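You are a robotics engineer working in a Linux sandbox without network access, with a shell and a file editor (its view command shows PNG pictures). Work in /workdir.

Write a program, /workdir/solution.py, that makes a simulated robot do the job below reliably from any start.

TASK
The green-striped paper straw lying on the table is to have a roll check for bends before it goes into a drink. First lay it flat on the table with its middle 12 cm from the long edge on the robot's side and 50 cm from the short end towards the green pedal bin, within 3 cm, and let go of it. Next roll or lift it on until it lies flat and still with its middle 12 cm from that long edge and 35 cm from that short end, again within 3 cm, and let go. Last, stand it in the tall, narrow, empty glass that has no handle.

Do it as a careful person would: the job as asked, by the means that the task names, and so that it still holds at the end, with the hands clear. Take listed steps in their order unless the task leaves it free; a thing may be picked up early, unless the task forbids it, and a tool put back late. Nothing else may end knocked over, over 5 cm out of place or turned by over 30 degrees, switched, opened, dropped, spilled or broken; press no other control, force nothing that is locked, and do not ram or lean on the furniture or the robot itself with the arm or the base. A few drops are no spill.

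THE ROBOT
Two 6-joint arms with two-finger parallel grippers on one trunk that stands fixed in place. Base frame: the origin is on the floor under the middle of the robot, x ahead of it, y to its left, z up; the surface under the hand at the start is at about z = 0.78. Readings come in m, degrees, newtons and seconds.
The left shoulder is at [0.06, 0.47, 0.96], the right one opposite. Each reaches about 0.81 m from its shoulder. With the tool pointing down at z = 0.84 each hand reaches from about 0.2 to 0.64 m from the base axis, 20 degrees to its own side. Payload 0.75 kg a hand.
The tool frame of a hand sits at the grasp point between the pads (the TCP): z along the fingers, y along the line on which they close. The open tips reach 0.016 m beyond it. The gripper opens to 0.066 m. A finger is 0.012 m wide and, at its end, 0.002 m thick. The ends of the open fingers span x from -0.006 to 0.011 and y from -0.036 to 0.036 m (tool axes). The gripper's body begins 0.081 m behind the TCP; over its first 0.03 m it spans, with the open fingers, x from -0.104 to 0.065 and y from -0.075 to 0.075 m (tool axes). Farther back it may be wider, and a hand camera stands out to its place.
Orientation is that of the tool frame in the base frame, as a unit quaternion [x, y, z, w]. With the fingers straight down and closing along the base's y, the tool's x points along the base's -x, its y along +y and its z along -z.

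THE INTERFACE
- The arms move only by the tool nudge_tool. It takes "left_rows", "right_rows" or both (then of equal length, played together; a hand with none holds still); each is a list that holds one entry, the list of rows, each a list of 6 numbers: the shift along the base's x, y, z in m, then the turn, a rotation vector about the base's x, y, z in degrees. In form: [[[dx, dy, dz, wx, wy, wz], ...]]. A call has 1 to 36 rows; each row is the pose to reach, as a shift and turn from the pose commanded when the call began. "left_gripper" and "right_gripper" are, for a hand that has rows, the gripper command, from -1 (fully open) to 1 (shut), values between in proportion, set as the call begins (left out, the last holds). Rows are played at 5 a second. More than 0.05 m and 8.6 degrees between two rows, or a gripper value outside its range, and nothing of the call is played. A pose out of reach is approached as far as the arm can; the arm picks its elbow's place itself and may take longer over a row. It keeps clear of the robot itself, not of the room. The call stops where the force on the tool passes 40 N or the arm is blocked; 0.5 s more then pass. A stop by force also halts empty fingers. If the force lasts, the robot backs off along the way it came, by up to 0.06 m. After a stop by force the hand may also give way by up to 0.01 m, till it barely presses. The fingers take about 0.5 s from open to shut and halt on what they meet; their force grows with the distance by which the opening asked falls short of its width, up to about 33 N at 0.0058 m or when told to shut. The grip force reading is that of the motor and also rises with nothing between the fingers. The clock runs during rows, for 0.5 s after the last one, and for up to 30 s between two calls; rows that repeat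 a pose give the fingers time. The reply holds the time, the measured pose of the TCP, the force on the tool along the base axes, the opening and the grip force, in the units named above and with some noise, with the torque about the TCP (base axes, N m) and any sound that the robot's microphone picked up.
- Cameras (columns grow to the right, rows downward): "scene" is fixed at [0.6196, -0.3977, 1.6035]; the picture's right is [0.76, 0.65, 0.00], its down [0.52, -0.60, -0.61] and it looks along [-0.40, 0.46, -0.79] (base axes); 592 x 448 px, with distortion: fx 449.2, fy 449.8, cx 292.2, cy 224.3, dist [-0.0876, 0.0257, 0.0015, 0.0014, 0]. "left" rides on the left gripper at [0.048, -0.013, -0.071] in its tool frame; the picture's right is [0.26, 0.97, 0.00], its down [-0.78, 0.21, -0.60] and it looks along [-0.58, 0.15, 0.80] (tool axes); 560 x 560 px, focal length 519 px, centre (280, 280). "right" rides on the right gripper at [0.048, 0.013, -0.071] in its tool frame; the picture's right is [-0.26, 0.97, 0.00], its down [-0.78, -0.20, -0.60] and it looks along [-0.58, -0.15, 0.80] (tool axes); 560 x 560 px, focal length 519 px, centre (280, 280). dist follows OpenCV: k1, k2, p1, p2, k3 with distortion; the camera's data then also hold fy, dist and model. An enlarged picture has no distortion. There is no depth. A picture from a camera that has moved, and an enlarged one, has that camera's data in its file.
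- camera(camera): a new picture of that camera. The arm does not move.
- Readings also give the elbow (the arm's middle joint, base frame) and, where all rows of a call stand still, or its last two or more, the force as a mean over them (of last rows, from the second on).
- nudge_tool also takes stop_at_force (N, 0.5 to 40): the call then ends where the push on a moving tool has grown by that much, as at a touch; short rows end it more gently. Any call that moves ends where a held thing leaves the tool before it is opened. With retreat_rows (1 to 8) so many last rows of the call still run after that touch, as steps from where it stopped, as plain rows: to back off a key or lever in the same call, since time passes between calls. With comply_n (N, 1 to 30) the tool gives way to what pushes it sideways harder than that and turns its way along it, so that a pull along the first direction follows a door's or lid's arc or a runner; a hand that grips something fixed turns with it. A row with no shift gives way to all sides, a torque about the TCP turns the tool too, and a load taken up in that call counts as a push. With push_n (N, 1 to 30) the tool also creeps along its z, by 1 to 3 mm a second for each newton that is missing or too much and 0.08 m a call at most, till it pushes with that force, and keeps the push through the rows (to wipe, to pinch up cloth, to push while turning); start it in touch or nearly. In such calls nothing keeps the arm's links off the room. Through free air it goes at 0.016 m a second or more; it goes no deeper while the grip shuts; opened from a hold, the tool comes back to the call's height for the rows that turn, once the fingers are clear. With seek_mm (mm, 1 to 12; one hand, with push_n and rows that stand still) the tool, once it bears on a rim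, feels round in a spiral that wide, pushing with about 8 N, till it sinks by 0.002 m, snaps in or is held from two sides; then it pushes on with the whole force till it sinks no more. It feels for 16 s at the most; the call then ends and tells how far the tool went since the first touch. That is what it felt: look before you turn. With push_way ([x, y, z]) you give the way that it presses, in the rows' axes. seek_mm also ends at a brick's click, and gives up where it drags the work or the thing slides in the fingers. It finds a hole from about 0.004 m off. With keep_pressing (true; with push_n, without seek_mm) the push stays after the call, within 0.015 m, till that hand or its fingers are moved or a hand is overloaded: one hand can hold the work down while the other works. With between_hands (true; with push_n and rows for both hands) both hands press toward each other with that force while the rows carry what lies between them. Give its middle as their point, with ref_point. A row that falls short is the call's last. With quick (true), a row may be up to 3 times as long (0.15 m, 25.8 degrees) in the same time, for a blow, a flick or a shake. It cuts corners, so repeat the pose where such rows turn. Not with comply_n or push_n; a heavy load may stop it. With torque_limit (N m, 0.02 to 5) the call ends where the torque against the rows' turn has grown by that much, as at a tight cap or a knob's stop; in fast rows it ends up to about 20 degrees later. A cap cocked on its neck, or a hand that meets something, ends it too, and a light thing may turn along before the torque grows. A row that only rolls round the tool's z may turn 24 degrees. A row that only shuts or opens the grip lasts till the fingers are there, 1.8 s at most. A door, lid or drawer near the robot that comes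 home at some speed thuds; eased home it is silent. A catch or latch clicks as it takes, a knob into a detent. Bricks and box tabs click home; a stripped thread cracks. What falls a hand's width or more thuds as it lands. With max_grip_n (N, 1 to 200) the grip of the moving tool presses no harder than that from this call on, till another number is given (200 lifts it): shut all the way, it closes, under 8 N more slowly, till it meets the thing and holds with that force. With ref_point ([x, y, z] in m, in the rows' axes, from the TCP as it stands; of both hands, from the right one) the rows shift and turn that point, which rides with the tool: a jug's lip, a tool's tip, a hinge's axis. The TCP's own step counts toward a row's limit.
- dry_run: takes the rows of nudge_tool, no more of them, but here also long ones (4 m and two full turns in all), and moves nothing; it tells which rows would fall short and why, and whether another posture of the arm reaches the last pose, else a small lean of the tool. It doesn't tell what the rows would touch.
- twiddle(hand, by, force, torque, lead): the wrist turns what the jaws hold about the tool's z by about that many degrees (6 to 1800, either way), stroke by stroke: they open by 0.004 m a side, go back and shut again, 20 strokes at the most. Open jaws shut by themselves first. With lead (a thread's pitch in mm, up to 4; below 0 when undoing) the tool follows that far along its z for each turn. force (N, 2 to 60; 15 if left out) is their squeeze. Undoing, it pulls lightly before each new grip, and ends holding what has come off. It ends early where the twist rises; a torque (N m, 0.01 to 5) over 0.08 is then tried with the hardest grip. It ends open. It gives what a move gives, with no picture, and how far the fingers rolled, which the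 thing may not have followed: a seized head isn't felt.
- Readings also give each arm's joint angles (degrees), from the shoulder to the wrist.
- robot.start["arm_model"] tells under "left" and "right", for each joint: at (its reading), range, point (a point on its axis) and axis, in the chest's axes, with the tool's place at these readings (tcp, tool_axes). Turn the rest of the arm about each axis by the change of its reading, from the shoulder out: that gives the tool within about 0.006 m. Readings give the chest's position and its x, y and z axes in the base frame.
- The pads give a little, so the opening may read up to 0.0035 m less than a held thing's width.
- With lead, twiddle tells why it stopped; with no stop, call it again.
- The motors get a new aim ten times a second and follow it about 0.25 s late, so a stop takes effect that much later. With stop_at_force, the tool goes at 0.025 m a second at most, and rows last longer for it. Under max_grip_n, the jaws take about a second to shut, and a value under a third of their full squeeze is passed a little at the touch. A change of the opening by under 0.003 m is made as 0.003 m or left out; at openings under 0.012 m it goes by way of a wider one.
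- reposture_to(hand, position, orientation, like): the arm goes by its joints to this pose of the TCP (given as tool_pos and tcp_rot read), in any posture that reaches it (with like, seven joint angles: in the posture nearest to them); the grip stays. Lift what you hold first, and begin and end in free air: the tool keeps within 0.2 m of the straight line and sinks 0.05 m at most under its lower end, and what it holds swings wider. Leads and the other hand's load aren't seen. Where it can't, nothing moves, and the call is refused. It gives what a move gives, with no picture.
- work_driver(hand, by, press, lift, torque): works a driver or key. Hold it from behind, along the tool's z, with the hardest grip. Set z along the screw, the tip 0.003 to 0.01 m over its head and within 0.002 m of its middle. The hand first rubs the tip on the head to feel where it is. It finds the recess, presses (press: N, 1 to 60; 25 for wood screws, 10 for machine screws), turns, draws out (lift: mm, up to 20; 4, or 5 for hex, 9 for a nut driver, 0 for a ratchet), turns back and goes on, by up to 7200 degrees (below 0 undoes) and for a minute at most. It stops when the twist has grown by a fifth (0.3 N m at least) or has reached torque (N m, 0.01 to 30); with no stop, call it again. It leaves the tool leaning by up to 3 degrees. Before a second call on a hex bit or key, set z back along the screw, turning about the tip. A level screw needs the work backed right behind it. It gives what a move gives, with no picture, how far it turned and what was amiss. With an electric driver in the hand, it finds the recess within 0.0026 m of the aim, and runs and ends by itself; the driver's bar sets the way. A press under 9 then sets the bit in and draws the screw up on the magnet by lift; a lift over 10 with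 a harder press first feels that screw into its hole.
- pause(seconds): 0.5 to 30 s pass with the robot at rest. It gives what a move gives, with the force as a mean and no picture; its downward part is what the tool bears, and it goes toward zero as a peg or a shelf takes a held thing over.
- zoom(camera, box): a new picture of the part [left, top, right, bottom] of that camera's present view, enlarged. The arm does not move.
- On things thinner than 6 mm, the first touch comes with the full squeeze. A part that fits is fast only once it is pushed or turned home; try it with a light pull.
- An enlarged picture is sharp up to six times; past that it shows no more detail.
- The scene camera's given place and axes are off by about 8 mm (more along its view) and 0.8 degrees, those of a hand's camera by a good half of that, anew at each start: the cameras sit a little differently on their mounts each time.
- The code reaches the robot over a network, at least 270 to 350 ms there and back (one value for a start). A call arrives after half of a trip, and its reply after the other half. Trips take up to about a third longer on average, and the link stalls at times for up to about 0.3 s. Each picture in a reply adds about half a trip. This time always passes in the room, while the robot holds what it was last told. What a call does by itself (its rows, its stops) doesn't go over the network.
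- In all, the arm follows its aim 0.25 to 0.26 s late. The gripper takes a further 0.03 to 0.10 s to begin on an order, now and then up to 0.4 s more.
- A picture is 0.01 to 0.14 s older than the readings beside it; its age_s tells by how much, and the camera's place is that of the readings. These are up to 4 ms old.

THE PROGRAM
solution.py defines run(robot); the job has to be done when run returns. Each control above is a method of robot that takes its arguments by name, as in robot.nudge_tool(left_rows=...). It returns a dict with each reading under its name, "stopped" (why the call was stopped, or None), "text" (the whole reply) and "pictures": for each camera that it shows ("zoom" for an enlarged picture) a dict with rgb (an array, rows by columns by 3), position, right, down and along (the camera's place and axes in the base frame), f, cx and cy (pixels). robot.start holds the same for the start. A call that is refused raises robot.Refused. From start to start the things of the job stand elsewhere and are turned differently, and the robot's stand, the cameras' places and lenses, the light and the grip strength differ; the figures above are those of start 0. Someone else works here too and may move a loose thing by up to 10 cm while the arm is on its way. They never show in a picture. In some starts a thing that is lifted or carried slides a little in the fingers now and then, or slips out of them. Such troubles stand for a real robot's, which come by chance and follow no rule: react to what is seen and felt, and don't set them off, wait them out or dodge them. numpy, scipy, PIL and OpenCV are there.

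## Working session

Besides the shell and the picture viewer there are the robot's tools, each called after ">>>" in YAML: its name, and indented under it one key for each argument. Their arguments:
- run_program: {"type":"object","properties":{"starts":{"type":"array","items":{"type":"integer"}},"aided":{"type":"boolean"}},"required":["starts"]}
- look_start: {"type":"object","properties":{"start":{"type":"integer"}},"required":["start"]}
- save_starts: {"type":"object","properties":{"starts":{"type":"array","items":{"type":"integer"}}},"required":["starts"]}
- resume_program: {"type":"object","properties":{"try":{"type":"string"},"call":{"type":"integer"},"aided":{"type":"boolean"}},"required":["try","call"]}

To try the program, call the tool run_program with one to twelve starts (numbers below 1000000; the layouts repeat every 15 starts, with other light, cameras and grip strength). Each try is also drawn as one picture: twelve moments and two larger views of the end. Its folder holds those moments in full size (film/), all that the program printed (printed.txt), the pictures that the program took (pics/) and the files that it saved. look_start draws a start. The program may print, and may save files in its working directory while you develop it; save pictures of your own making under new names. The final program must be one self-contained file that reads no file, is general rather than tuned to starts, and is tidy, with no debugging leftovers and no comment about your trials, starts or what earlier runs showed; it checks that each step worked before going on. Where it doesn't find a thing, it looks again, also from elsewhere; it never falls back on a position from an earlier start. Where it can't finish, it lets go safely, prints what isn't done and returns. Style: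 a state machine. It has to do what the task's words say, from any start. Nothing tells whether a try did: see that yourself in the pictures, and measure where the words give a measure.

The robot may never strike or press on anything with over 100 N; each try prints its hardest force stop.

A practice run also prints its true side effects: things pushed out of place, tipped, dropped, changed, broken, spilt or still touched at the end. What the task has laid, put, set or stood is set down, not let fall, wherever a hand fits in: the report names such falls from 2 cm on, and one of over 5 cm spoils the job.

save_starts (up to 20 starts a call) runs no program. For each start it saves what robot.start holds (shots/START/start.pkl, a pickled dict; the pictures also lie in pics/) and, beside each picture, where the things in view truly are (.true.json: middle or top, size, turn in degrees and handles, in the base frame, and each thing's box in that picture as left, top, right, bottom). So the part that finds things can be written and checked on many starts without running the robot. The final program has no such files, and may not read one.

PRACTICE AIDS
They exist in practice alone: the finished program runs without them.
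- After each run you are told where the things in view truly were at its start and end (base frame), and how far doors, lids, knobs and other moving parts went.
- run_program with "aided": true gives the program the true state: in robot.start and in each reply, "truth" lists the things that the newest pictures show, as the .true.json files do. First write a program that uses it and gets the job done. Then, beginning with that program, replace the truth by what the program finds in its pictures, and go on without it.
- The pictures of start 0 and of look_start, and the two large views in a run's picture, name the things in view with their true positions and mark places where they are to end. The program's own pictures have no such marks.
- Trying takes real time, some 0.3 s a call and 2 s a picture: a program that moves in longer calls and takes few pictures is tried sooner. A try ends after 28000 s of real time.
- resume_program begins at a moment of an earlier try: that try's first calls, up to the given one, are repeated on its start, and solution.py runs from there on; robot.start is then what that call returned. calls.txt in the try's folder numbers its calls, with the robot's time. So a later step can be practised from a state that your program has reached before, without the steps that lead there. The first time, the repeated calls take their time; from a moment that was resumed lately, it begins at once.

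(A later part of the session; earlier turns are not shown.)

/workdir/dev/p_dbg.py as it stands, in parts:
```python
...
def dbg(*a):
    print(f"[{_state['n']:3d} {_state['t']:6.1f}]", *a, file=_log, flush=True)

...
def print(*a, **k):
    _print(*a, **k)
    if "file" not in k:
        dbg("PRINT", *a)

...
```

```bash
cd /workdir && cat > dev/grips2.py <<'EOF'
import sys,glob,re
N=int(sys.argv[2]) if len(sys.argv)>2 else 4
only=[int(v) for v in sys.argv[3:]]
for d in sorted(glob.glob(f'/workdir/runs/{int(sys.argv[1]):03d}_*'),key=lambda d:int(d.split('start')[1])):
    if only and int(d.split('start')[1]) not in only: continue
    print(d.split('/')[-1]); line=None;pz=None;k=0;pt=0
    for l in open(d+'/dbg.txt'):
        if '== ' in l:
            if line and k<N: print('  ',line[:420]); k+=1
            line='' if '== pick' in l else None; gripped=0
        if line is None: continue
        m=re.search(r'\[ *(\d+) +([\d.]+)\] +([lr]) n=(\d+) d=\[(.*?)\] g=(\S+) -> \[(.*?)\] h=(\S+) t=(\S+) roll=(\S+) w=(\S+) gf=(\S+) F=\[(.*?)\](.*)',l)
        if not m: continue
        n,tt,side,rows,dd,g,pos,h,t,roll,w,gf,F,rest=m.groups()
        dd=[float(v) for v in dd.split()]; z=float(pos.split()[2]); fz=float(F.split(',')[2]); dt=float(tt)-pt; pt=float(tt)
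        if g!='None' and not any(dd):
            if not gripped: line+=f'#{n}{side} t{float(t):.0f} z{z*1000:.1f} '
            gripped=1; a=(1-float(g))*33
            if a<6: line+=f' *{float(w)*1000:.1f}@{gf}({dt:.1f}s)'
            elif a<15: line+=f' {float(w)*1000:.1f}'+(f'@{gf}' if float(gf)>0.3 else '')
            line+=('!' if rest.strip() else '')
        elif gripped: line+=f' {(z-pz)*1000:+.1f}'+(f'[{float(w)*1000:.1f}@{gf}]' if dd[2]>0.005 else '')
        pz=z
EOF
python dev/grips2.py 19 3
```

```text
019_start0
   #31l t-20 z797.7  13.1 -0.2 13.1 +0.2 13.1 *5.1@3.8(1.5s) +15.4[5.1@3.8] +12.7[5.1@4.0]
   #86l t-20 z793.4  14.1@2.4 +0.0 12.8 -0.2 12.8 7.7 12.8 9.6 12.5 9.0 13.1 *5.1@3.8(1.2s) +12.6[5.1@3.6] +16.1[5.1@4.0]
   #141r t0 z797.7  13.1 +0.0 13.1@0.5 +0.0 12.8 7.7 12.5 9.0 13.4 *5.4@2.2(1.4s) +2.8[5.4@1.8] +23.7[5.4@1.9]
019_start1
   #37l t-0 z795.3  13.0@1.4 +0.0 13.9@1.3 +0.0 13.0@0.6 +0.0 13.3 *5.8@0.0(2.0s) 12.5 9.0 12.8 9.3 13.0 *4.3@1.6(1.4s) +15.1[4.3@1.2] +14.0[4.3@0.9]
   #110l t10 z794.4  13.0@1.2 +0.0 13.3@0.8 +0.0 12.8 9.3@0.4 13.3 *5.5@0.2(1.7s) 13.3 *4.3@0.1(1.5s) 13.3 *4.6@0.7(1.5s) 12.5 *4.9@0.1(1.5s) 12.8 9.3 13.3 *4.6@0.7(1.7s) 13.3 *4.6@0.2(1.3s) 13.6 9.0 13.3 *4.6@1.3(1.4s) 13.3 *4.6@1.1(1.5s) 12.8 9.3 13.0 *4.6@1.6(1.3s) +11.1[4.6@2.1] +20.1[4.6@1.7]
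   #193r t10 z797.6  12.8@0.9 +0.0 12.8 +0.1 12.5 9.0@0.9 13.3 *4.6@0.7(1.5s) 12.2 *4.6@0.1(1.5s) 12.8 7.5 12.2 *4.6@1.1(1.3s) 12.2 *4.6@1.1(1.3s) 11.9 *5.5@0.0(1.5s) 12.2 *4.6@0.0(1.3s) 12.2 *4.6@0.5(1.3s) 12.8 *5.2@0.0(1.5s) 12.2 *4.6@0.1(1.4s) 12.8 9.0 12.2 *4.6@1.7(1.5s) +5.2[4.6@1.4] +23.4[4.6@1.5]
019_start3
   #34l t10 z797.6  12.6@0.6 +0.0 12.9 -0.1 12.6 9.0 12.9 7.5 12.6 9.0 12.9 7.8 12.9 *5.7@0.0(1.4s) 12.6 9.3 13.2 *5.4@2.4(1.2s) +9.4[5.4@2.7] +18.4[5.4@3.0]
   #99l t20 z798.0  12.6 +0.0 12.9 +0.0 12.6 9.3 13.5 8.7 12.9 7.5 13.5 9.0 12.9 *4.2@0.4(1.6s) 13.5 8.7 12.6 9.6 13.5 9.0 12.9 7.8 12.9 *5.7@0.0(1.4s) 12.6 9.6 12.6 9.0 12.9 8.1
   #172r t20 z800.4  13.2@1.3 +0.0 13.2 +0.1 12.9 8.1 13.2 *5.1@2.3(1.4s) +2.0[4.5@0.1] +22.1[4.5@0.1]
019_start4
   #42l t0 z795.6  13.2@1.4 +0.0 12.5@0.5 +0.0 13.4@0.7 +0.0 13.4 *5.5@2.7(1.5s) +13.0[5.5@3.0] +16.0[5.5@2.7]
   #100l t10 z795.2  13.7@2.8 +0.0 14.2@3.6 +0.0 13.4@1.5 +0.0 12.5 9.1 12.7 7.7@1.4 13.0@0.8 +0.0 12.7 *4.1@0.0(2.2s) 13.0 *4.1@0.0(1.6s) 13.2 *4.3@0.1(1.5s) 13.2 *4.3@0.0(1.5s) 13.2 *4.8@0.0(1.5s) 12.7 *5.5@0.0(1.6s) 13.4 *4.8@0.0(1.5s) 12.7 9.6 13.4 *4.8@0.1(1.6s)
   #168r t10 z798.6  13.0 -1.9 -0.2 13.0 +0.0 12.7 9.6 13.2 *4.3@0.1(1.5s) 13.0 *5.8@0.0(1.3s) 13.4 *4.8@0.1(1.5s) 13.4 *4.8@0.0(1.5s) 13.4 *4.8@0.0(1.3s) 13.2 *4.6@0.0(1.5s) 13.2 *4.1@0.0(1.3s) 12.5 9.1 13.0 *4.1@0.1(1.5s) 12.5 9.1 13.2 *4.1@0.0(1.3s) 12.5 8.9
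019_start5
   #40l t-0 z795.7  13.7@3.8 +0.0 14.1@4.8 +0.1 13.3@1.7 +0.0 12.6@0.8 +0.0 12.6 9.2 13.3 *5.2@1.9(1.9s) +16.9[5.2@2.5] +12.9[5.2@2.7]
   #107r t21 z796.5  12.9 +0.0 12.9 +0.0 12.6 9.2 12.6 9.2 12.6 8.9 13.3 *5.2@2.3(1.4s) -0.1[5.2@2.7] +30.4[5.2@3.0]
   #168r t0 z794.8  14.4@4.3 +0.0 14.1@3.4 +0.0 13.3 *4.1@0.3(1.6s) 12.6 9.2 12.6 9.2@0.6 12.9 8.9@2.1 13.3 *4.4@0.5(1.4s) 13.3 *4.4@0.6(1.4s) 12.6 9.2 13.3@0.8 +0.0 12.6 8.9 12.6 *5.2@0.1(1.6s) 13.3 *4.8@0.0(1.4s) 13.3 *4.4@0.0(1.5s) 12.9 7.8
019_start6
   #56l t30 z800.6  13.0@1.6 +0.0 13.0 +0.0 13.0 *5.2@4.1(1.3s) +6.0[5.2@4.3] +23.6[5.2@4.4]
   #95r t10 z799.7  13.1 -0.1 13.3@0.4 +0.0 13.1 *5.2@3.0(1.3s) +3.2[5.2@3.1] +22.6[5.2@3.2]
   #155l t20 z799.4  13.3@2.0 -0.1 13.0 -0.3 12.8 7.6 12.6 9.2 13.1 *5.0@3.3(1.4s) +7.6[5.0@3.5] +17.3[5.0@3.3]
019_start7
   #39l t0 z796.2  14.6@4.7 +0.0 13.3 -0.2 13.3 *5.4@3.1(1.6s) +12.8[5.4@3.5] +15.3[5.4@3.3]
   #89l t10 z798.0  13.8@2.9 -0.1 12.8 -0.3 12.8 7.7 12.8 9.4 13.3 *5.3@2.2(1.3s) +11.5[5.3@2.4] +16.2[5.3@2.1]
   #142r t20 z801.2  12.8@1.3 +0.0 12.6 -0.1 12.6 9.0 12.9 7.8 12.9 7.7 12.8 9.4 13.3 *5.3@2.3(1.4s) +5.1[5.3@1.8] +19.5[5.3@1.7]
019_start8
   #34l t30 z798.3  15.4@5.9 +0.0 13.3 -0.3 13.3 *5.3@1.6(1.4s) +18.7[5.3@2.2]
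   #91l t21 z796.9  13.0@0.4 +0.0 13.2 -0.1 13.1 *5.2@2.6(1.4s) +10.6[5.2@1.9] +18.8[5.2@3.1]
   #140r t10 z799.8  13.7@3.3 +0.0 13.0 -0.1 13.1 *5.2@2.9(1.5s) +7.8[5.2@2.3] +18.0[5.2@3.0]
019_start9
   #44l t10 z797.9  13.4@3.3 +0.0 12.6 -0.1 12.6 9.0 13.2 *5.3@2.7(1.4s) +4.2[5.3@2.6] +23.9[5.3@2.8]
   #92l t20 z798.5  12.8 +0.0 12.8 -0.2 12.8 7.8 12.6 9.5 13.4 *4.0@0.3(1.8s) 13.0 *4.0@0.1(1.3s) 13.0 *4.0@0.4(1.3s) 13.0 *4.0@0.2(1.3s) 13.0 *4.0@0.0(1.4s) 13.0 *4.0@0.1(1.3s) 13.0 *4.0@0.1(1.5s) 13.0 *4.0@0.1(1.4s) 13.0 *4.2@0.1(1.4s) 13.0 *4.2@0.1(1.6s) 13.2 *4.4@0.1(1.3s)
   #167l t21 z799.0  14.1@1.7 +0.0 13.4 -0.1 13.2 *4.4@0.0(1.6s) 13.4 *4.8@0.1(1.5s) 12.8 7.6 12.6 9.0 13.0 *4.2@0.1(1.3s) 13.2 *4.4@0.1(1.5s) 12.6 9.0 13.0 *4.2@0.2(1.3s) 13.2 *4.4@0.1(1.4s) 13.4 *4.6@0.1(1.6s) 12.6 9.5 13.4 *4.8@0.0(1.5s) 12.8 7.8
019_start10
   #43l t30 z794.7  12.9 -0.1 13.4 +0.0 12.6 9.0 12.9 7.8 12.9 7.6 12.6 9.0 12.9 *4.5@0.1(2.1s) 13.4 *5.0@0.0(1.2s) 13.4 *4.5@0.2(1.4s) 12.6 9.2 13.4 *4.8@0.1(1.4s) 12.9 *5.6@0.0(1.4s) 12.6 9.0 13.2@0.7 +0.0 12.6 9.0
   #121l t-30 z791.9  12.6 +0.1 13.4 +0.0 13.2 *4.2@0.0(1.4s) 12.9 7.6 13.2 *4.2@0.0(1.4s) 12.3 *4.8@0.2(1.2s) 12.9 *4.2@0.2(1.2s) 12.6 9.5 12.6 9.0 12.9 7.8 13.2 *4.5@0.0(1.4s) 12.6 *5.3@0.1(1.4s) 13.2 *4.5@0.1(1.2s) 12.6 9.0 13.4 *4.8@0.0(1.2s)
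   #219l t30 z796.3  12.6 -0.5 -0.2 13.2 +0.0 13.7@0.6 +0.1 13.2 *4.2@0.1(1.4s) 13.2 *4.2@0.0(1.4s) 13.2 *4.5@0.0(1.2s) 13.4 *4.8@0.2(1.4s) 13.2 *4.2@0.1(1.4s) 13.2 *4.5@0.1(1.4s) 13.2 *4.2@0.1(1.4s) 12.6 9.5 13.4 *4.8@0.0(1.4s) 13.2 *4.5@0.1(1.4s) 13.4 *4.8@0.0(1.2s) 13.2 *4.2@0.1(1.2s)
```

```bash
cd /workdir && cat dev/p_head.py dev/p_arm.py
```

```text
"""Roll check of a paper straw: lay it on two marks of the table, then stand it in the tall glass.

The cameras are first brought into agreement on the table's grain. That gives the table's edges,
and from them the marks. Every pick is planned from fresh pictures and checked afterwards.
"""
import itertools
from collections import Counter
from contextlib import suppress
from dataclasses import dataclass
from enum import Enum, auto

import cv2
import numpy as np
from scipy.ndimage import distance_transform_edt, map_coordinates
from scipy.optimize import least_squares
from scipy.spatial.transform import Rotation

# The job. Marks are (from the near long edge, from the short end on the bin's side, the robot's right).
MARKS = ((0.12, 0.50), (0.12, 0.35))
TABLE_Z = 0.78
STRAW_LENGTH, STRAW_RADIUS = 0.197, 0.003
GLASS_RADIUS, GLASS_HEIGHT, GLASS_FOOT = 0.031, 0.15, 0.014
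STRAW_Z, RIM_Z = TABLE_Z + STRAW_RADIUS, TABLE_Z + GLASS_HEIGHT

# The robot.
FULL_OPENING = 0.066
TIP_REACH = 0.016
CAMERA_TO_TCP, CAMERA_SLANT = 0.087, 36
STAND_FRONT, STAND_TOP = 0.185, 0.835
MAX_ROWS = 36

# How the job is done.
PINCH = np.array([0.0025, 0.0, 0.013])    # where the straw lies between the pads, in tool axes
PICK_OPENING, NEAR_OPENING = 0.044, 0.013
HOLD_OPENING = 0.0049                     # any narrower, and the gripper answers with its full squeeze
HOVER = 0.07                              # back along the fingers, for a last look before a pick
CARRY_HEIGHT = 0.03
TRAVEL_Z = TABLE_Z + 0.25                 # clears the glass and the other things
RIM_CLEARANCE = 0.045                     # of the straw's lower end while it is aimed at the glass
MARK_TOLERANCE = 0.02

UP = np.array([0.0, 0.0, 1.0])


class Hindered(Exception):
    """A move could not be made, or was stopped."""


def level(degrees):
    a = np.radians(degrees)
    return np.stack([np.cos(a), np.sin(a), np.zeros_like(a)], axis=-1)


def bearing(v):
    return np.degrees(np.arctan2(v[..., 1], v[..., 0]))


def unit(v):
    return v / np.maximum(np.linalg.norm(v, axis=-1, keepdims=True), 1e-9)


def wrap(degrees):
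    return (degrees + 180) % 360 - 180


def ramp(value, zero, one):
    return np.maximum((value - zero) / (one - zero), 0)


def angle_about(axis, a, b):
    return np.degrees(np.arctan2((np.cross(a, b) * axis).sum(-1), (a * b).sum(-1)))


def blur(image, sigma):
    return cv2.GaussianBlur(image, (0, 0), sigma)


# ---------------------------------------------------------------- arms
# A pose is [x, y, z, heading, tilt]. The fingers always close along a level line; heading is the
# way that the hand camera faces, and tilt leans the fingers from straight down towards it (degrees).

def axes_of(pose):
    """The tool's x, y and z axes, as the columns of a matrix, for any array of poses."""
    pose = np.asarray(pose, float)
    ahead, side = level(pose[..., 3]), level(pose[..., 3] + 90)
    tilt = np.radians(pose[..., 4:5])
    x = -np.cos(tilt) * ahead - np.sin(tilt) * UP
    z = np.sin(tilt) * ahead - np.cos(tilt) * UP
    return np.stack([x, side, z], axis=-1)


def pinching(point, heading, tilt):
    """The poses that have the pads at a point."""
    *xyz, heading, tilt = np.broadcast_arrays(*np.moveaxis(point, -1, 0), heading, tilt)
    pose = np.stack([*xyz, heading, tilt], axis=-1).astype(float)
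    return shifted(pose, -axes_of(pose) @ PINCH)


def shifted(pose, shift):
    return np.concatenate([pose[..., :3] + shift, pose[..., 3:]], axis=-1)


def backed(pose, distance):
    return shifted(pose, -distance * axes_of(pose)[..., 2])


def line(start, end, count):
    return np.linspace(np.asarray(start, float), np.asarray(end, float), count, axis=-2)


class Arm:
    """One arm: what it can reach, and moves that are reckoned from where it really is."""

    def __init__(self, robot, side):
        self.robot, self.side, self.reading = robot, side, robot.start
        model = robot.start["arm_model"][side]
        chain = np.array([model["point"][k] for k in (1, 3, 5)] + [model["tcp"]])
        self.shoulder = chain[0] + robot.start["chest position"]
        self.upper, self.fore, self.hand = np.linalg.norm(np.diff(chain, axis=0), axis=1)
        outwards = np.sign(self.shoulder[1])
        self.watch = np.array([*(self.shoulder + [0.23, -0.02 * outwards, 0.12]), -60 * outwards, 10])

    @property
    def position(self):
        return np.array(self.reading[self.side + "_tool_pos"], float)

    @property
    def axes(self):
        return Rotation.from_quat(self.reading[self.side + "_tcp_rot"]).as_matrix()

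    @property
    def pose(self):
        _, y, z = self.axes.T
        heading = bearing(y) - 90
        return np.array([*self.position, heading, np.degrees(np.arctan2(z @ level(heading), -z[2]))])

    @property
    def pinch(self):
        return self.position + self.axes @ PINCH

    @property
    def opening(self):
        return self.reading[self.side + "_gripper_width"]

    @property
    def squeeze(self):
        return self.reading[self.side + "_grip_force"]

    @property
    def holds_straw(self):
        return 0.002 < self.opening < 0.008 and self.squeeze > 0.6

    def posture(self, poses):
        """Elbow, wrist, the wrist's three angles and the distance from shoulder to wrist."""
        axes = axes_of(poses)
        wrist = poses[..., :3] - self.hand * axes[..., 2]
        out = wrist - self.shoulder
        span = np.linalg.norm(out, axis=-1)
        cosine = (self.upper ** 2 + span ** 2 - self.fore ** 2) / (2 * self.upper * span)
        rise = (np.arcsin(out[..., 2] / span) + np.arccos(np.clip(cosine, -1, 1)))[..., None]
        elbow = self.shoulder + self.upper * (np.cos(rise) * level(bearing(out)) + np.sin(rise) * UP)
        forearm = unit(wrist - elbow)
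        hinge = unit(np.cross(forearm, axes[..., 2]))
        angles = np.stack([angle_about(forearm, level(bearing(out) + 90), hinge),
                           angle_about(hinge, forearm, axes[..., 2]),
                           angle_about(axes[..., 2], hinge, axes[..., 1])], axis=-1)
        return elbow, wrist, angles, span

    def strain(self, poses):
        """0 where the arm is at ease; 1 and more where it is near a limit or its wrist is straight."""
        _, _, angles, span = self.posture(poses)
        roll, bend, spin = np.moveaxis(np.abs(angles), -1, 0)
        full = self.upper + self.fore
        return np.max([ramp(span, full - 0.09, full - 0.02), ramp(span, 0.28, 0.2), ramp(roll, 100, 150),
                       ramp(bend, 40, 18), ramp(bend, 100, 118), ramp(spin, 130, 162)], axis=0)

    def raised(self, pose, z=TRAVEL_Z):
        """A pose taken up to a height, and drawn in towards the shoulder as far as that needs."""
        pose = shifted(pose, max(z - pose[2], 0) * UP)
        out = self.posture(pose)[1] - self.shoulder
        room = np.sqrt(max((self.upper + self.fore - 0.05) ** 2 - out[2] ** 2, 0.04))
        return shifted(pose, -max(np.hypot(*out[:2]) - room, 0) * level(bearing(out)))

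    def can_follow(self, way):
        strain = self.strain(way)
        return np.abs(np.diff(self.posture(way)[2], axis=0)).max() < 45 and strain.max() < max(1.2, strain[0] + 0.1)

    def way(self, start, end):
        """The straight way between two poses, turning the way round that the wrist allows, or None."""
        ways = (line(start, [*end[:3], start[3] + turn, end[4]], 25) for turn in both_turns(start[3], end[3]))
        return next((way for way in ways if self.can_follow(way)), None)

    def call(self, rows, opening=None):
        options = {self.side + "_rows": [np.asarray(rows, float).tolist()]}
        if opening is not None:
            options[self.side + "_gripper"] = float(1 - 2 * opening / FULL_OPENING)
        self.reading = self.robot.nudge_tool(**options)
        if self.reading["stopped"]:
            raise Hindered(self.reading["stopped"])

    def follow(self, way, gently=False, opening=None):
        """Go along a way that begins about where the tool is."""
        step, turn = (0.018, 5) if gently else (0.035, 7)
        steps = np.diff(way, axis=0)
        progress = np.append(0, np.cumsum(np.maximum(np.linalg.norm(steps[:, :3], axis=1) / step,
                                                     np.linalg.norm(steps[:, 3:], axis=1) / turn) + 1e-6))
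        count = int(progress[-1] + np.linalg.norm(way[0, :3] - self.position) / step) + 1
        poses = np.column_stack([np.interp(np.linspace(0, progress[-1], count + 1), progress, c) for c in way.T])
        for first in range(0, count, MAX_ROWS):
            part = poses[first:first + MAX_ROWS + 1]
            fade = np.linspace(1, 0, len(part))[1:, None]
            askew = Rotation.from_matrix(self.axes @ axes_of(part[0]).T).as_rotvec()
            shifts = part[1:, :3] + fade * (self.position - part[0, :3]) - self.position
            turns = Rotation.from_rotvec(fade * askew) * Rotation.from_matrix(axes_of(part[1:]) @ self.axes.T)
            self.call(np.hstack([shifts, turns.as_rotvec(degrees=True)]), opening)

    def move(self, goal, gently=False, opening=None):
        way = self.way(self.pose, goal)
        if way is None:
            raise Hindered(f"the {self.side} arm has no straight way to {np.round(goal, 3)}")
        self.follow(way, gently, opening)

    def settle(self, goal, tolerance):
        """Soft joints leave the tool short of its aim: go on asking until it is there."""
        for _ in range(4):
            if np.linalg.norm(goal[:3] - self.position) < tolerance:
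                return
            self.move(goal, gently=True)

    def travel(self, goal, opening=None):
        """Take the empty hand to a high pose, over the top of everything."""
        if self.position[2] < TRAVEL_Z - 0.03:
            self.move(self.raised(self.pose))
        if self.way(self.pose, goal) is None:
            self.move(np.array([*self.watch[:3], 0, 0]))
        if np.abs(goal[:3] - self.position).max() > 0.02 or np.abs(wrap(goal - self.pose)[3:]).max() > 5:
            self.move(goal, opening=opening)

    def touch_down(self, goal):
        """Come straight down until the table stops the fingertips. True if that was at its height."""
        self.move(shifted(goal, 0.008 * UP), gently=True)
        return self.creep(2) and self.position[2] < goal[2] + 0.006

    def creep(self, stalls):
        """Sink by millimetres until so many steps on end have got nowhere, so that the touch is light."""
        stalled = 0
        for _ in range(25):
            before = self.position[2]
            self.call([[0, 0, -0.001, 0, 0, 0]])
            stalled = stalled + 1 if before - self.position[2] < 0.0003 else 0
            if stalled == stalls:
                return True
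        return False

    def grip(self, opening):
        with suppress(Hindered):
            self.call(np.zeros((2, 6)), opening)

    def grip_lightly(self):
        """With the fingertips just off the table, close until the straw is held with a few newtons.

        Narrow openings come in steps of 2 mm, counted from twice the opening before. Where no step
        lies a little under the straw's width, a stroke that stays clear of the straw shifts the steps.
        """
        for attempt in range(14):
            self.grip(NEAR_OPENING + 0.007)
            self.grip(NEAR_OPENING)
            if attempt == 0 or self.squeeze > 0.5:
                self.call([[0, 0, 0.003, 0, 0, 0]])
            elif (2 * self.opening - 0.0038) % 0.002 > 0.001 and attempt % 5:
                self.grip(0.0085)
            else:
                self.grip(HOLD_OPENING)
                if self.squeeze > 1.4:
                    return True
        return False


def both_turns(start, end):
    short = wrap(end - start)
    return short, short - np.copysign(360, short)
```

```bash
cd /workdir && cat dev/p_job.py dev/p_dbg.py dev/build.sh dev/ed.py dev/grips2.py dev/summ.py
```

```text
# ---------------------------------------------------------------- looking

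class Eyes:
    """Takes pictures and gives them corrected cameras."""

    def __init__(self, robot):
        self.robot = robot
        self.reference = Picture(robot.start["pictures"]["scene"], "scene")
        self.table_grain = None

    def take(self, camera):
        return Picture(self.robot.camera(camera=camera)["pictures"][camera], camera)

    def hands(self, *arms):
        """Pictures from hand cameras; those that can't be tied to the table are left out."""
        return [tied for arm in arms for tied in calibrate([self.take(arm.side)], self.table_grain)]

    def scene(self, point=None, reach=None):
        """The scene picture, or the part within `reach` of a point, enlarged."""
        if point is None:
            picture = self.take("scene")
        else:
            size = self.reference.size
            half = size * min(reach / self.reference.pixel_size(point) / size[1], 0.5)
            middle = np.clip(self.reference.project(point), half, size - half)
            box = [int(v) for v in (*(middle - half), *(middle + half))]
            picture = Picture(self.robot.zoom(camera="scene", box=box)["pictures"]["zoom"], "scene")
        picture.place, picture.axes = self.reference.place, self.reference.axes
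        return picture


def sightings_in(pictures):
    return [seen for seen in map(find_straw, pictures) if seen]


# ---------------------------------------------------------------- the job

class State(Enum):
    SURVEY = auto()
    LOOK = auto()
    PICK = auto()
    LAY = auto()
    STAND = auto()
    RECOVER = auto()
    GIVE_UP = auto()
    END = auto()


STEPS = ("lay the straw 50 cm from the short end", "lay the straw 35 cm from the short end",
         "stand the straw in the glass")

# Poses that show the strip of table in front of the robot and its corner; a second set looks from elsewhere.
SURVEYS = ({"right": ([0.33, -0.22, 1.08, 90, -15], [0.30, -0.42, 1.10, 90, -22], [0.42, -0.40, 1.10, -80, -15]),
            "left": ([0.33, 0.13, 1.06, -90, 0], [0.38, 0.27, 1.06, -70, -15])},
           {"right": ([0.36, -0.28, 1.06, -90, 0], [0.27, -0.50, 1.10, 70, -20], [0.45, -0.25, 1.06, 20, 0]),
            "left": ([0.28, 0.20, 1.08, -100, -10], [0.42, 0.30, 1.08, 10, 0])})


class Job:
    def __init__(self, robot):
        self.robot, self.eyes = robot, Eyes(robot)
        self.arms = [Arm(robot, side) for side in ("left", "right")]
        self.survey_pictures = [Picture(robot.start["pictures"][arm.side], arm.side) for arm in self.arms]
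        self.table = self.rim = self.straw = self.planner = self.plan = self.held = None
        self.expected = None      # where the straw should be found next
        self.released = False     # it was just set down for the present step
        self.tried = Counter()    # the grips used so far for the present step
        self.step = self.surveys = self.misses = 0

    def run(self):
        actions = {State.SURVEY: self.survey, State.LOOK: self.look, State.PICK: self.pick, State.LAY: self.lay,
                   State.STAND: self.stand, State.RECOVER: self.recover, State.GIVE_UP: self.give_up}
        state = State.SURVEY
        for count in itertools.count():
            if state is State.END:
                return
            if count > 40:
                state = State.GIVE_UP
            try:
                state = actions[state]()
            except (Hindered, self.robot.Refused) as trouble:
                print(f"{state.name}: {trouble}")
                state = State.RECOVER

    def tour(self, poses):
        """Pictures from a set of survey poses."""
        self.stand_by()
        for arm in self.arms:
            for pose in poses[arm.side]:
                arm.travel(np.array(pose, float))
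                yield self.eyes.take(arm.side)
            arm.travel(arm.watch)

    def stand_by(self):
        for arm in sorted(self.arms, key=lambda a: a.position[2]):
            arm.travel(arm.watch, opening=FULL_OPENING)

    def survey(self):
        """Calibrate the cameras, then find the table's edges and the glass."""
        if self.surveys > len(SURVEYS):
            print("The table's corner or the glass could not be found.")
            return State.GIVE_UP
        self.surveys += 1
        self.survey_pictures += self.tour(SURVEYS[(self.surveys - 1) % len(SURVEYS)])
        self.eyes.reference = self.eyes.take("scene")
        pictures = calibrate([self.eyes.reference] + self.survey_pictures)
        if self.eyes.reference not in pictures or len(pictures) < 4:
            return State.SURVEY
        grains = np.array([grain(picture) for picture in pictures])
        edges = [find_edge(pictures, grains, inwards) for inwards in (0, 90)]
        if None in edges or abs(edges[0][0] @ edges[1][0]) > 0.05:
            return State.SURVEY
        table = Table(*edges)
        self.rim = find_rim(pictures, table.point(0.2, 0.45), np.array([0.25, 0.5]), needed=2)
        if self.rim is None:
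            return State.SURVEY
        on_top = table.measure(TABLE_CELLS).min(axis=-1) > 0
        self.eyes.table_grain = (on_top * grains.sum(axis=0) / np.maximum((grains != 0).sum(axis=0), 1)).astype(np.float32)
        self.table, self.expected = table, table.point(0.16, 0.58)
        return State.LOOK

    def look(self):
        """With the hands clear, see how things lie, check the last step and plan the next."""
        self.stand_by()
        pictures = [self.eyes.scene(), *self.eyes.hands(*self.arms)]
        rim = find_rim([self.eyes.scene(self.rim, 0.16), *pictures], self.rim, 0.16)
        if rim is None:
            print("The glass is not where it was.")
            return State.SURVEY
        self.rim = rim
        self.planner = Planner(self.arms, self.table, rim, clutter_distance(pictures, self.table), self.tried)
        self.straw = self.search_straw(pictures[1:])
        if self.straw is None:
            self.misses += 1
            print("The straw was not found.")
            return State.GIVE_UP if self.misses > 2 else State.LOOK
        self.expected, self.misses = self.straw.middle, 0
        released, self.released = self.released, False
        if self.is_in_glass(self.straw):
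            if self.step < len(MARKS):
                return State.GIVE_UP
            print("Done: the straw stands in the glass.")
            return State.END
        if released and self.step < len(MARKS):
            place = self.table.measure(self.straw.middle)
            if np.linalg.norm(place - MARKS[self.step]) < MARK_TOLERANCE and self.is_flat(self.straw):
                print(f"Done: the straw lies {place[0] * 100:.1f} cm from the edge, {place[1] * 100:.1f} cm from the end.")
                self.step += 1
                self.tried.clear()
        self.plan = self.planner.plan(self.straw, self.step)
        if self.plan is None:
            self.misses += 1
            print("No hand can take the straw as it lies.")
            return State.GIVE_UP
        return State.PICK

    def search_straw(self, pictures):
        """Take more and more pictures until two from different places agree on the straw."""
        sightings = []
        for picture in itertools.chain(pictures, self.search_views(sightings)):
            for seen in sightings_in([picture]):
                for earlier in sightings[::-1]:
                    straw = self.explain([earlier, seen])
                    if straw:
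                        self.stand_by()
                        return straw
                sightings.append(seen)
        return None

    def search_views(self, sightings):
        """Pictures of where the straw is expected, then of the whole table, then from the survey's poses."""
        tiles = [self.table.point(u, v) for u in (0.15, 0.45) for v in (0.55, 0.25, 0.85)]
        yield self.eyes.scene(self.expected, 0.17)
        for tile in tiles:
            if not any(seen.picture.camera == "scene" for seen in sightings):
                yield self.eyes.scene(tile, 0.17)
        point = lying_straw(sightings[-1:]).middle if sightings and self.expected[2] < STRAW_Z + 0.02 else self.expected
        for arm, other in itertools.permutations(sorted(self.arms, key=lambda a: -abs(a.shoulder[1] - point[1]))):
            for pose in self.planner.viewpoints(arm, point, other, self.eyes.reference.place):
                arm.travel(pose)
                yield from self.eyes.hands(arm)
            arm.travel(arm.watch)
        for poses in SURVEYS:
            for picture in self.tour(poses):
                yield from calibrate([picture], self.eyes.table_grain)

    def explain(self, sightings):
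        """The straw, if two sightings pin it down: flat on the table, in the glass or lying on something."""
        first, second = (seen.picture.place for seen in sightings)
        if np.linalg.norm(first - second) < 0.1 or sum(seen.stripes for seen in sightings) < 20:
            return None
        flat = lying_straw(sightings)
        upright = self.rim + np.array([[GLASS_FOOT], [GLASS_FOOT + STRAW_LENGTH]]) * UP - GLASS_HEIGHT * UP
        fits = [flat] + [fit_straw(sightings, guess, 0.1) for guess in (upright, flat.ends)]
        return next((fit for fit in fits if fit.misfit < 0.007 and fit.doubt < 0.008), None)

    def is_flat(self, straw):
        return np.abs(straw.ends[:, 2] - STRAW_Z).max() < 0.008

    def is_in_glass(self, straw):
        low, high = sorted(straw.ends, key=lambda end: end[2])
        if high[2] < RIM_Z or low[2] > RIM_Z - 0.015:
            return False
        at_rim = low + (high - low) * (RIM_Z - low[2]) / (high[2] - low[2])
        return max(np.linalg.norm((point - self.rim)[:2]) for point in (low, at_rim)) < GLASS_RADIUS + 0.004

    def pick(self):
        """Come down on the straw, correcting by the hand's camera, and take it."""
        arm, pick = self.plan.arm, self.plan.pick
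        self.tried[arm.side, self.plan.offset] += 1
        arm.travel(arm.raised(backed(pick, HOVER)), opening=PICK_OPENING)
        arm.move(backed(pick, HOVER), opening=PICK_OPENING)
        self.check_glass()
        straw = self.see_below(arm)
        pick = holding(straw.middle, pick[3] + wrap(bearing(straw.way) - bearing(self.straw.way)), pick[4], self.plan.offset)
        arm.move(backed(pick, 0.025), gently=True)
        arm.settle(backed(pick, 0.02), 0.005)
        if not self.is_between_fingers(arm) or not arm.touch_down(pick):
            raise Hindered("the fingers did not come down beside the straw")
        arm.grip(NEAR_OPENING)
        arm.creep(1)
        if not arm.grip_lightly():
            raise Hindered("the fingers closed on nothing")
        self.held = (straw.ends - arm.position) @ arm.axes
        self.held[:, 1] = 0
        arm.move(shifted(arm.pose, CARRY_HEIGHT * UP), gently=True)
        arm.settle(shifted(pick, CARRY_HEIGHT * UP), 0.012)
        self.must_hold()
        return State.STAND if self.plan.target is None else State.LAY

    def see_below(self, arm):
        """The straw as the hand's camera sees it from close above; it must still lie as planned for."""
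        picture = (self.eyes.hands(arm) or [self.eyes.take(arm.side)])[0]
        seen = find_straw(picture, least=3)
        straw = seen and lying_straw([seen], self.straw.ends)
        if not straw or np.linalg.norm(straw.ends - self.straw.ends, axis=1).max() > 0.02:
            raise Hindered("the straw is not where it was")
        return straw

    def is_between_fingers(self, arm):
        seen = find_straw(self.eyes.take(arm.side), least=3)
        if seen is None:
            return False
        ends = seen.picture.at_height(seen.pixels, STRAW_Z)
        return abs(np.cross(unit(ends[1] - ends[0]), arm.pinch - ends[0])[2]) < PICK_OPENING / 2 - 0.008

    def check_glass(self):
        """The plan keeps clear of the glass only as long as nobody moves it."""
        rim = find_rim([self.eyes.scene(self.rim, 0.16)], self.rim, 0.12)
        if rim is not None and np.linalg.norm(rim - self.rim) > 0.02:
            raise Hindered("the glass has been moved")

    def see_held(self, pictures, doubt):
        """Where the held straw is now; it may have slid or swung in the fingers."""
        arm = self.plan.arm
        guess = arm.position + self.held @ arm.axes.T
        straw = fit_straw(sightings_in(pictures), guess, doubt, arm.pinch)
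        if straw.misfit > 0.008:
            return Straw(guess, straw.misfit, doubt)
        self.held = (straw.ends - arm.position) @ arm.axes
        return straw

    def must_hold(self):
        if not self.plan.arm.holds_straw:
            raise Hindered("the straw is not in the fingers")

    def lay(self):
        """Carry the straw low over the table, bring its middle over the target and set it down."""
        arm, target = self.plan.arm, self.plan.target
        self.check_glass()
        self.expected = target
        arm.follow(self.plan.way, gently=True)
        self.must_hold()
        other = next(a for a in self.arms if a is not arm)
        straw = self.see_held([self.eyes.scene(target, 0.16), *self.eyes.hands(other)], 0.02)
        down = shifted(self.plan.way[-1], -CARRY_HEIGHT * UP)
        down[:2] = arm.position[:2] + (target - straw.middle)[:2]
        arm.settle(shifted(down, 0.015 * UP), 0.005)
        self.must_hold()
        if not arm.touch_down(down):
            raise Hindered("something is in the way under the straw")
        self.released = True
        self.let_go(arm)
        return State.LOOK

    def let_go(self, arm):
        arm.grip(PICK_OPENING)
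        arm.move(backed(arm.pose, HOVER), gently=True)

    def stand(self):
        """Turn the straw upright over the glass, aim it with two cameras, lower it to the bottom and let go."""
        arm = self.plan.arm
        other = next(a for a in self.arms if a is not arm)
        arm.follow(self.plan.way, gently=True)
        self.must_hold()
        self.expected = self.rim - GLASS_HEIGHT / 3 * UP
        pictures = []
        for pose in self.planner.viewpoints(other, self.rim + 0.02 * UP, arm, self.eyes.reference.place):
            other.travel(pose)
            pictures = self.eyes.hands(other) + pictures
            straw = self.see_straw_and_rim(pictures)
            if straw.doubt < 0.006:
                break
        else:
            raise Hindered("the held straw can't be made out")
        for height in (RIM_Z + 0.025, RIM_Z - 0.03):
            for _ in range(4):
                self.lower_to(height)
                straw = self.see_straw_and_rim(self.eyes.hands(other))
                low = min(straw.ends, key=lambda end: end[2])
                if np.linalg.norm((low - self.rim)[:2]) < (0.008 if height > RIM_Z else 0.018):
                    break
                if height < RIM_Z:
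                    raise Hindered("the straw has missed the glass")
            else:
                raise Hindered("the straw can't be brought over the glass")
        self.lower_to(TABLE_Z + GLASS_FOOT + 0.02)
        self.lower_to(TABLE_Z + GLASS_FOOT + 0.003)
        self.let_go(arm)
        return State.LOOK

    def see_straw_and_rim(self, pictures):
        arm = self.plan.arm
        pictures = [self.eyes.scene((arm.pinch + 2 * self.rim) / 3, 0.17), *pictures]
        rim = find_rim(pictures[:2], self.rim, 0.14)
        if rim is None:
            raise Hindered("the glass is not to be seen")
        self.rim = rim
        return self.see_held(pictures, 0.015)

    def lower_to(self, height):
        """Bring the straw upright, with its lower end at a height and its part below the rim on the glass's axis."""
        arm = self.plan.arm
        low, high = sorted(self.held, key=lambda end: (arm.axes @ end)[2])
        goal = arm.pose
        lean = arm.axes @ (high - low)
        goal[4] += np.clip(np.degrees(np.arctan2(lean @ level(goal[3]), lean[2])), -20, 20)
        share = max(RIM_Z - height, 0) / 2 / STRAW_LENGTH
        goal[:2] = (self.rim - axes_of(goal) @ (low + share * (high - low)))[:2]
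        goal[2] = height - (axes_of(goal) @ low)[2]
        if np.linalg.norm((goal[:3] - arm.position)[:2]) > 0.015:
            arm.move(np.array([*goal[:2], max(goal[2], arm.position[2]), *goal[3:]]), gently=True)
        arm.move(goal, gently=True)
        arm.settle(goal, 0.005)
        self.must_hold()

    def recover(self):
        """Set down what is held, and get the hands off the table."""
        for arm in self.arms:
            arm.reading = self.robot.pause(seconds=0.5)
            if self.plan and arm is self.plan.arm and arm.holds_straw:
                self.take_back(arm)
            if arm.position[2] < TRAVEL_Z - 0.03 and self.plan and arm is self.plan.arm:
                self.let_go(arm)
        return State.LOOK if self.table else State.SURVEY

    def take_back(self, arm):
        """Carry the straw back the way it came, down to the table."""
        way = self.plan.way
        apart = np.linalg.norm(way[:, :3] - arm.position, axis=1) + 0.002 * np.abs(wrap(way - arm.pose)[:, 3:]).sum(axis=1)
        if self.plan.target is None and apart[-1] < 0.25 and abs(way[-1, 4] - arm.pose[4]) < 25:
            arm.move(np.array([*arm.position[:2], way[-1, 2] + 0.01, *arm.pose[3:]]), gently=True)
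            apart[-1] = 0
        way = way[apart.argmin()::-1]
        if len(way) > 1:
            arm.move(way[0], gently=True)
            arm.follow(way, gently=True)
        arm.touch_down(shifted(arm.pose, (self.plan.pick[2] - arm.position[2]) * UP))
        self.expected = self.straw.middle

    def give_up(self):
        print("Not done:", "; ".join(STEPS[self.step:]))
        for action in (self.recover, self.stand_by):
            try:
                action()
            except (Hindered, self.robot.Refused) as trouble:
                print(f"The hands could not be cleared: {trouble}")
        return State.END


def run(robot):
    Job(robot).run()


# ---- debug footer
import time as _time, traceback as _tb
_log = open("dbg.txt", "w")
_state = {"n": 0, "t": 0, "truth": {}}
np.set_printoptions(precision=4, suppress=True, linewidth=200)

def dbg(*a):
    print(f"[{_state['n']:3d} {_state['t']:6.1f}]", *a, file=_log, flush=True)

_print = print
def print(*a, **k):
    _print(*a, **k)
    if "file" not in k:
        dbg("PRINT", *a)

def _truth(reply):
    for t in reply.get("truth") or []:
        if "centre" not in t or t["name"] in ("ice cube",):
            continue
        key = t["name"]
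        olds = _state["truth"].setdefault(key, [])
        short = (t["centre"], t.get("yaw"), t.get("tilt"), t.get("foot_top_z"))
        if key == "paper straw":
            if not olds or olds[-1] != short:
                dbg("   TRUTH straw", *short)
            olds.append(short)
        elif not any(o[0] == short[0] for o in olds):
            if key == "tall glass" or any(np.linalg.norm(np.subtract(o[0], short[0])) < 0.11 for o in olds):
                dbg("   TRUTH", key, *short)
            olds.append(short)

class _Proxy:
    def __init__(self, robot):
        self._r = robot
        self.start, self.Refused = robot.start, robot.Refused
        _truth(robot.start)
    def __getattr__(self, name):
        f = getattr(self._r, name)
        def call(**kw):
            _state["n"] += 1
            try:
                r = f(**kw)
            except Exception as e:
                dbg(name, "REFUSED", e)
                raise
            _state["t"] = r.get("t", _state["t"])
            if name == "nudge_tool":
                for side in ("left", "right"):
                    if side + "_rows" in kw:
                        rows = np.array(kw[side + "_rows"][0])
                        _, y, z = Rotation.from_quat(r[side + "_tcp_rot"]).as_matrix().T
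                        h = bearing(y) - 90
                        dbg(f"  {side[0]} n={len(rows)} d={rows[-1].round(3)} g={kw.get(side + '_gripper')} -> {np.array(r[side + '_tool_pos'])} h={h:.1f} t={np.degrees(np.arctan2(z @ level(h), -z[2])):.1f} roll={np.degrees(np.arcsin(y[2])):.1f}"
                            f" w={r[side + '_gripper_width']} gf={r[side + '_grip_force']} F={r[side + '_contact_force']} {r['stopped'] or ''} {r.get('sound') or ''}")
            else:
                dbg("  ", name, kw)
            _truth(r)
            return r
        return call

def _wrap(cls, name, show=None):
    f = getattr(cls, name)
    def g(self, *a, **k):
        if show is None:
            dbg("==", name, "step", getattr(self, "step", ""))
        t0 = _time.process_time()
        r = f(self, *a, **k)
        if show:
            dbg("--", name, show(self, r, *a), f"cpu {_time.process_time() - t0:.1f}")
        return r
    setattr(cls, name, g)

def _s(s):
    return None if s is None else f"mid {s.middle} way {s.way} misfit {s.misfit:.4f} doubt {s.doubt:.4f}"

for _n in ("survey", "look", "pick", "lay", "stand", "recover", "give_up"):
    _wrap(Job, _n)
_wrap(Job, "explain", lambda j, r, sg: f"{[(s.picture.camera, s.stripes, s.whole.astype(int).tolist()) for s in sg]} {_s(r)}")
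_wrap(Job, "see_held", lambda j, r, *a: f"{_s(r)} rim {j.rim} held {j.held.ravel()}")
_wrap(Planner, "plan", lambda p, r, *a: r and f"{r.arm.side} off {r.offset} pick {r.pick} end {r.way[-1]} target {r.target} rim {p.rim} marks {p.table.point(*MARKS[0])} {p.table.point(*MARKS[1])}")
_fs = find_straw
def find_straw(picture, **k):
    s = _fs(picture, **k)
    dbg("     straw in", picture.camera, s and (s.stripes, s.whole.astype(int).tolist(), s.pixels.round().ravel().tolist()))
    return s
_ls = lying_straw
def lying_straw(*a, **k):
    s = _ls(*a, **k)
    dbg("     lying", _s(s))
    return s

_run = run
def run(robot):
    try:
        _run(_Proxy(robot))
    except Exception:
        dbg(_tb.format_exc())
        raise
cd /workdir; cat dev/p_head.py dev/p_vision.py dev/p_find.py dev/p_arm.py dev/p_plan.py dev/p_job.py > solution.py
if [ "$1" = dbg ]; then cat dev/p_dbg.py >> solution.py; fi
H, V, A, F, P, J = (f"/workdir/dev/p_{n}.py" for n in ("head", "vision", "arm", "find", "plan", "job"))
def sub(path, old, new):
    s = open(path).read()
    assert s.count(old) == 1, (path, s.count(old), old)
    open(path, "w").write(s.replace(old, new))
def between(path, start, end, new):
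    s = open(path).read()
    a = s.index(start); b = s.index(end, a + 1) if end else len(s)
    open(path, "w").write(s[:a] + new + s[b:])
import sys,glob,re
N=int(sys.argv[2]) if len(sys.argv)>2 else 4
only=[int(v) for v in sys.argv[3:]]
for d in sorted(glob.glob(f'/workdir/runs/{int(sys.argv[1]):03d}_*'),key=lambda d:int(d.split('start')[1])):
    if only and int(d.split('start')[1]) not in only: continue
    print(d.split('/')[-1]); line=None;pz=None;k=0;pt=0
    for l in open(d+'/dbg.txt'):
        if '== ' in l:
            if line and k<N: print('  ',line[:420]); k+=1
            line='' if '== pick' in l else None; gripped=0
        if line is None: continue
        m=re.search(r'\[ *(\d+) +([\d.]+)\] +([lr]) n=(\d+) d=\[(.*?)\] g=(\S+) -> \[(.*?)\] h=(\S+) t=(\S+) roll=(\S+) w=(\S+) gf=(\S+) F=\[(.*?)\](.*)',l)
        if not m: continue
        n,tt,side,rows,dd,g,pos,h,t,roll,w,gf,F,rest=m.groups()
        dd=[float(v) for v in dd.split()]; z=float(pos.split()[2]); fz=float(F.split(',')[2]); dt=float(tt)-pt; pt=float(tt)
        if g!='None' and not any(dd):
            if not gripped: line+=f'#{n}{side} t{float(t):.0f} z{z*1000:.1f} '
            gripped=1; a=(1-float(g))*33
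            if a<6: line+=f' *{float(w)*1000:.1f}@{gf}({dt:.1f}s)'
            elif a<15: line+=f' {float(w)*1000:.1f}'+(f'@{gf}' if float(gf)>0.3 else '')
            line+=('!' if rest.strip() else '')
        elif gripped: line+=f' {(z-pz)*1000:+.1f}'+(f'[{float(w)*1000:.1f}@{gf}]' if dd[2]>0.005 else '')
        pz=z
import sys,glob,re,os
sys.path.insert(0,'/workdir/dev')
import numpy as np
from util import truth
for d in sorted(glob.glob(f'/workdir/runs/{int(sys.argv[1]):03d}_*'),key=lambda d:int(d.split('start')[1].split('_')[0])):
    s=int(d.split('start')[1].split('_')[0]); T=truth(s); ex,ey=T['edge']
    out=[];last=None;state=''
    if not os.path.exists(d+'/dbg.txt'): continue
    for l in open(d+'/dbg.txt'):
        m=re.match(r'\[ *(\d+) +([\d.]+)\] (.*)',l)
        if not m: out.append(l.rstrip()[:150]); continue
        n,t,x=m.groups()
        if 'TRUTH straw' in x: last=(int(n),eval(x[x.index('['):x.index(']')+1]))
        elif 'TRUTH' in x and int(n)>0: out.append(f'#{n} {x.strip()[6:70]}')
        elif x.startswith('== '):
            if state=='lay' and last: out.append(f'(true {100*(last[1][0]-ex):.1f},{100*(last[1][1]-ey):.1f} z{last[1][2]} age{int(n)-last[0]})')
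            state=x.split()[1]; out.append(state[:3].upper()+n)
        elif x.startswith('PRINT'): out.append('"'+x[6:].replace('Done: the straw ','').replace(' cm from the edge','').replace(' cm from the end.','')[:90]+'"')
        elif x.startswith('-- plan') and 'off' in x:
            p=x.split(); pk=[float(v) for v in re.search(r'pick \[(.*?)\]',x).group(1).split()]
            out.append(f'{p[2][0]}/{p[4]}/{pk[4]:.0f}')
    print(f's{s} L{s%15}:',' '.join(out))
```

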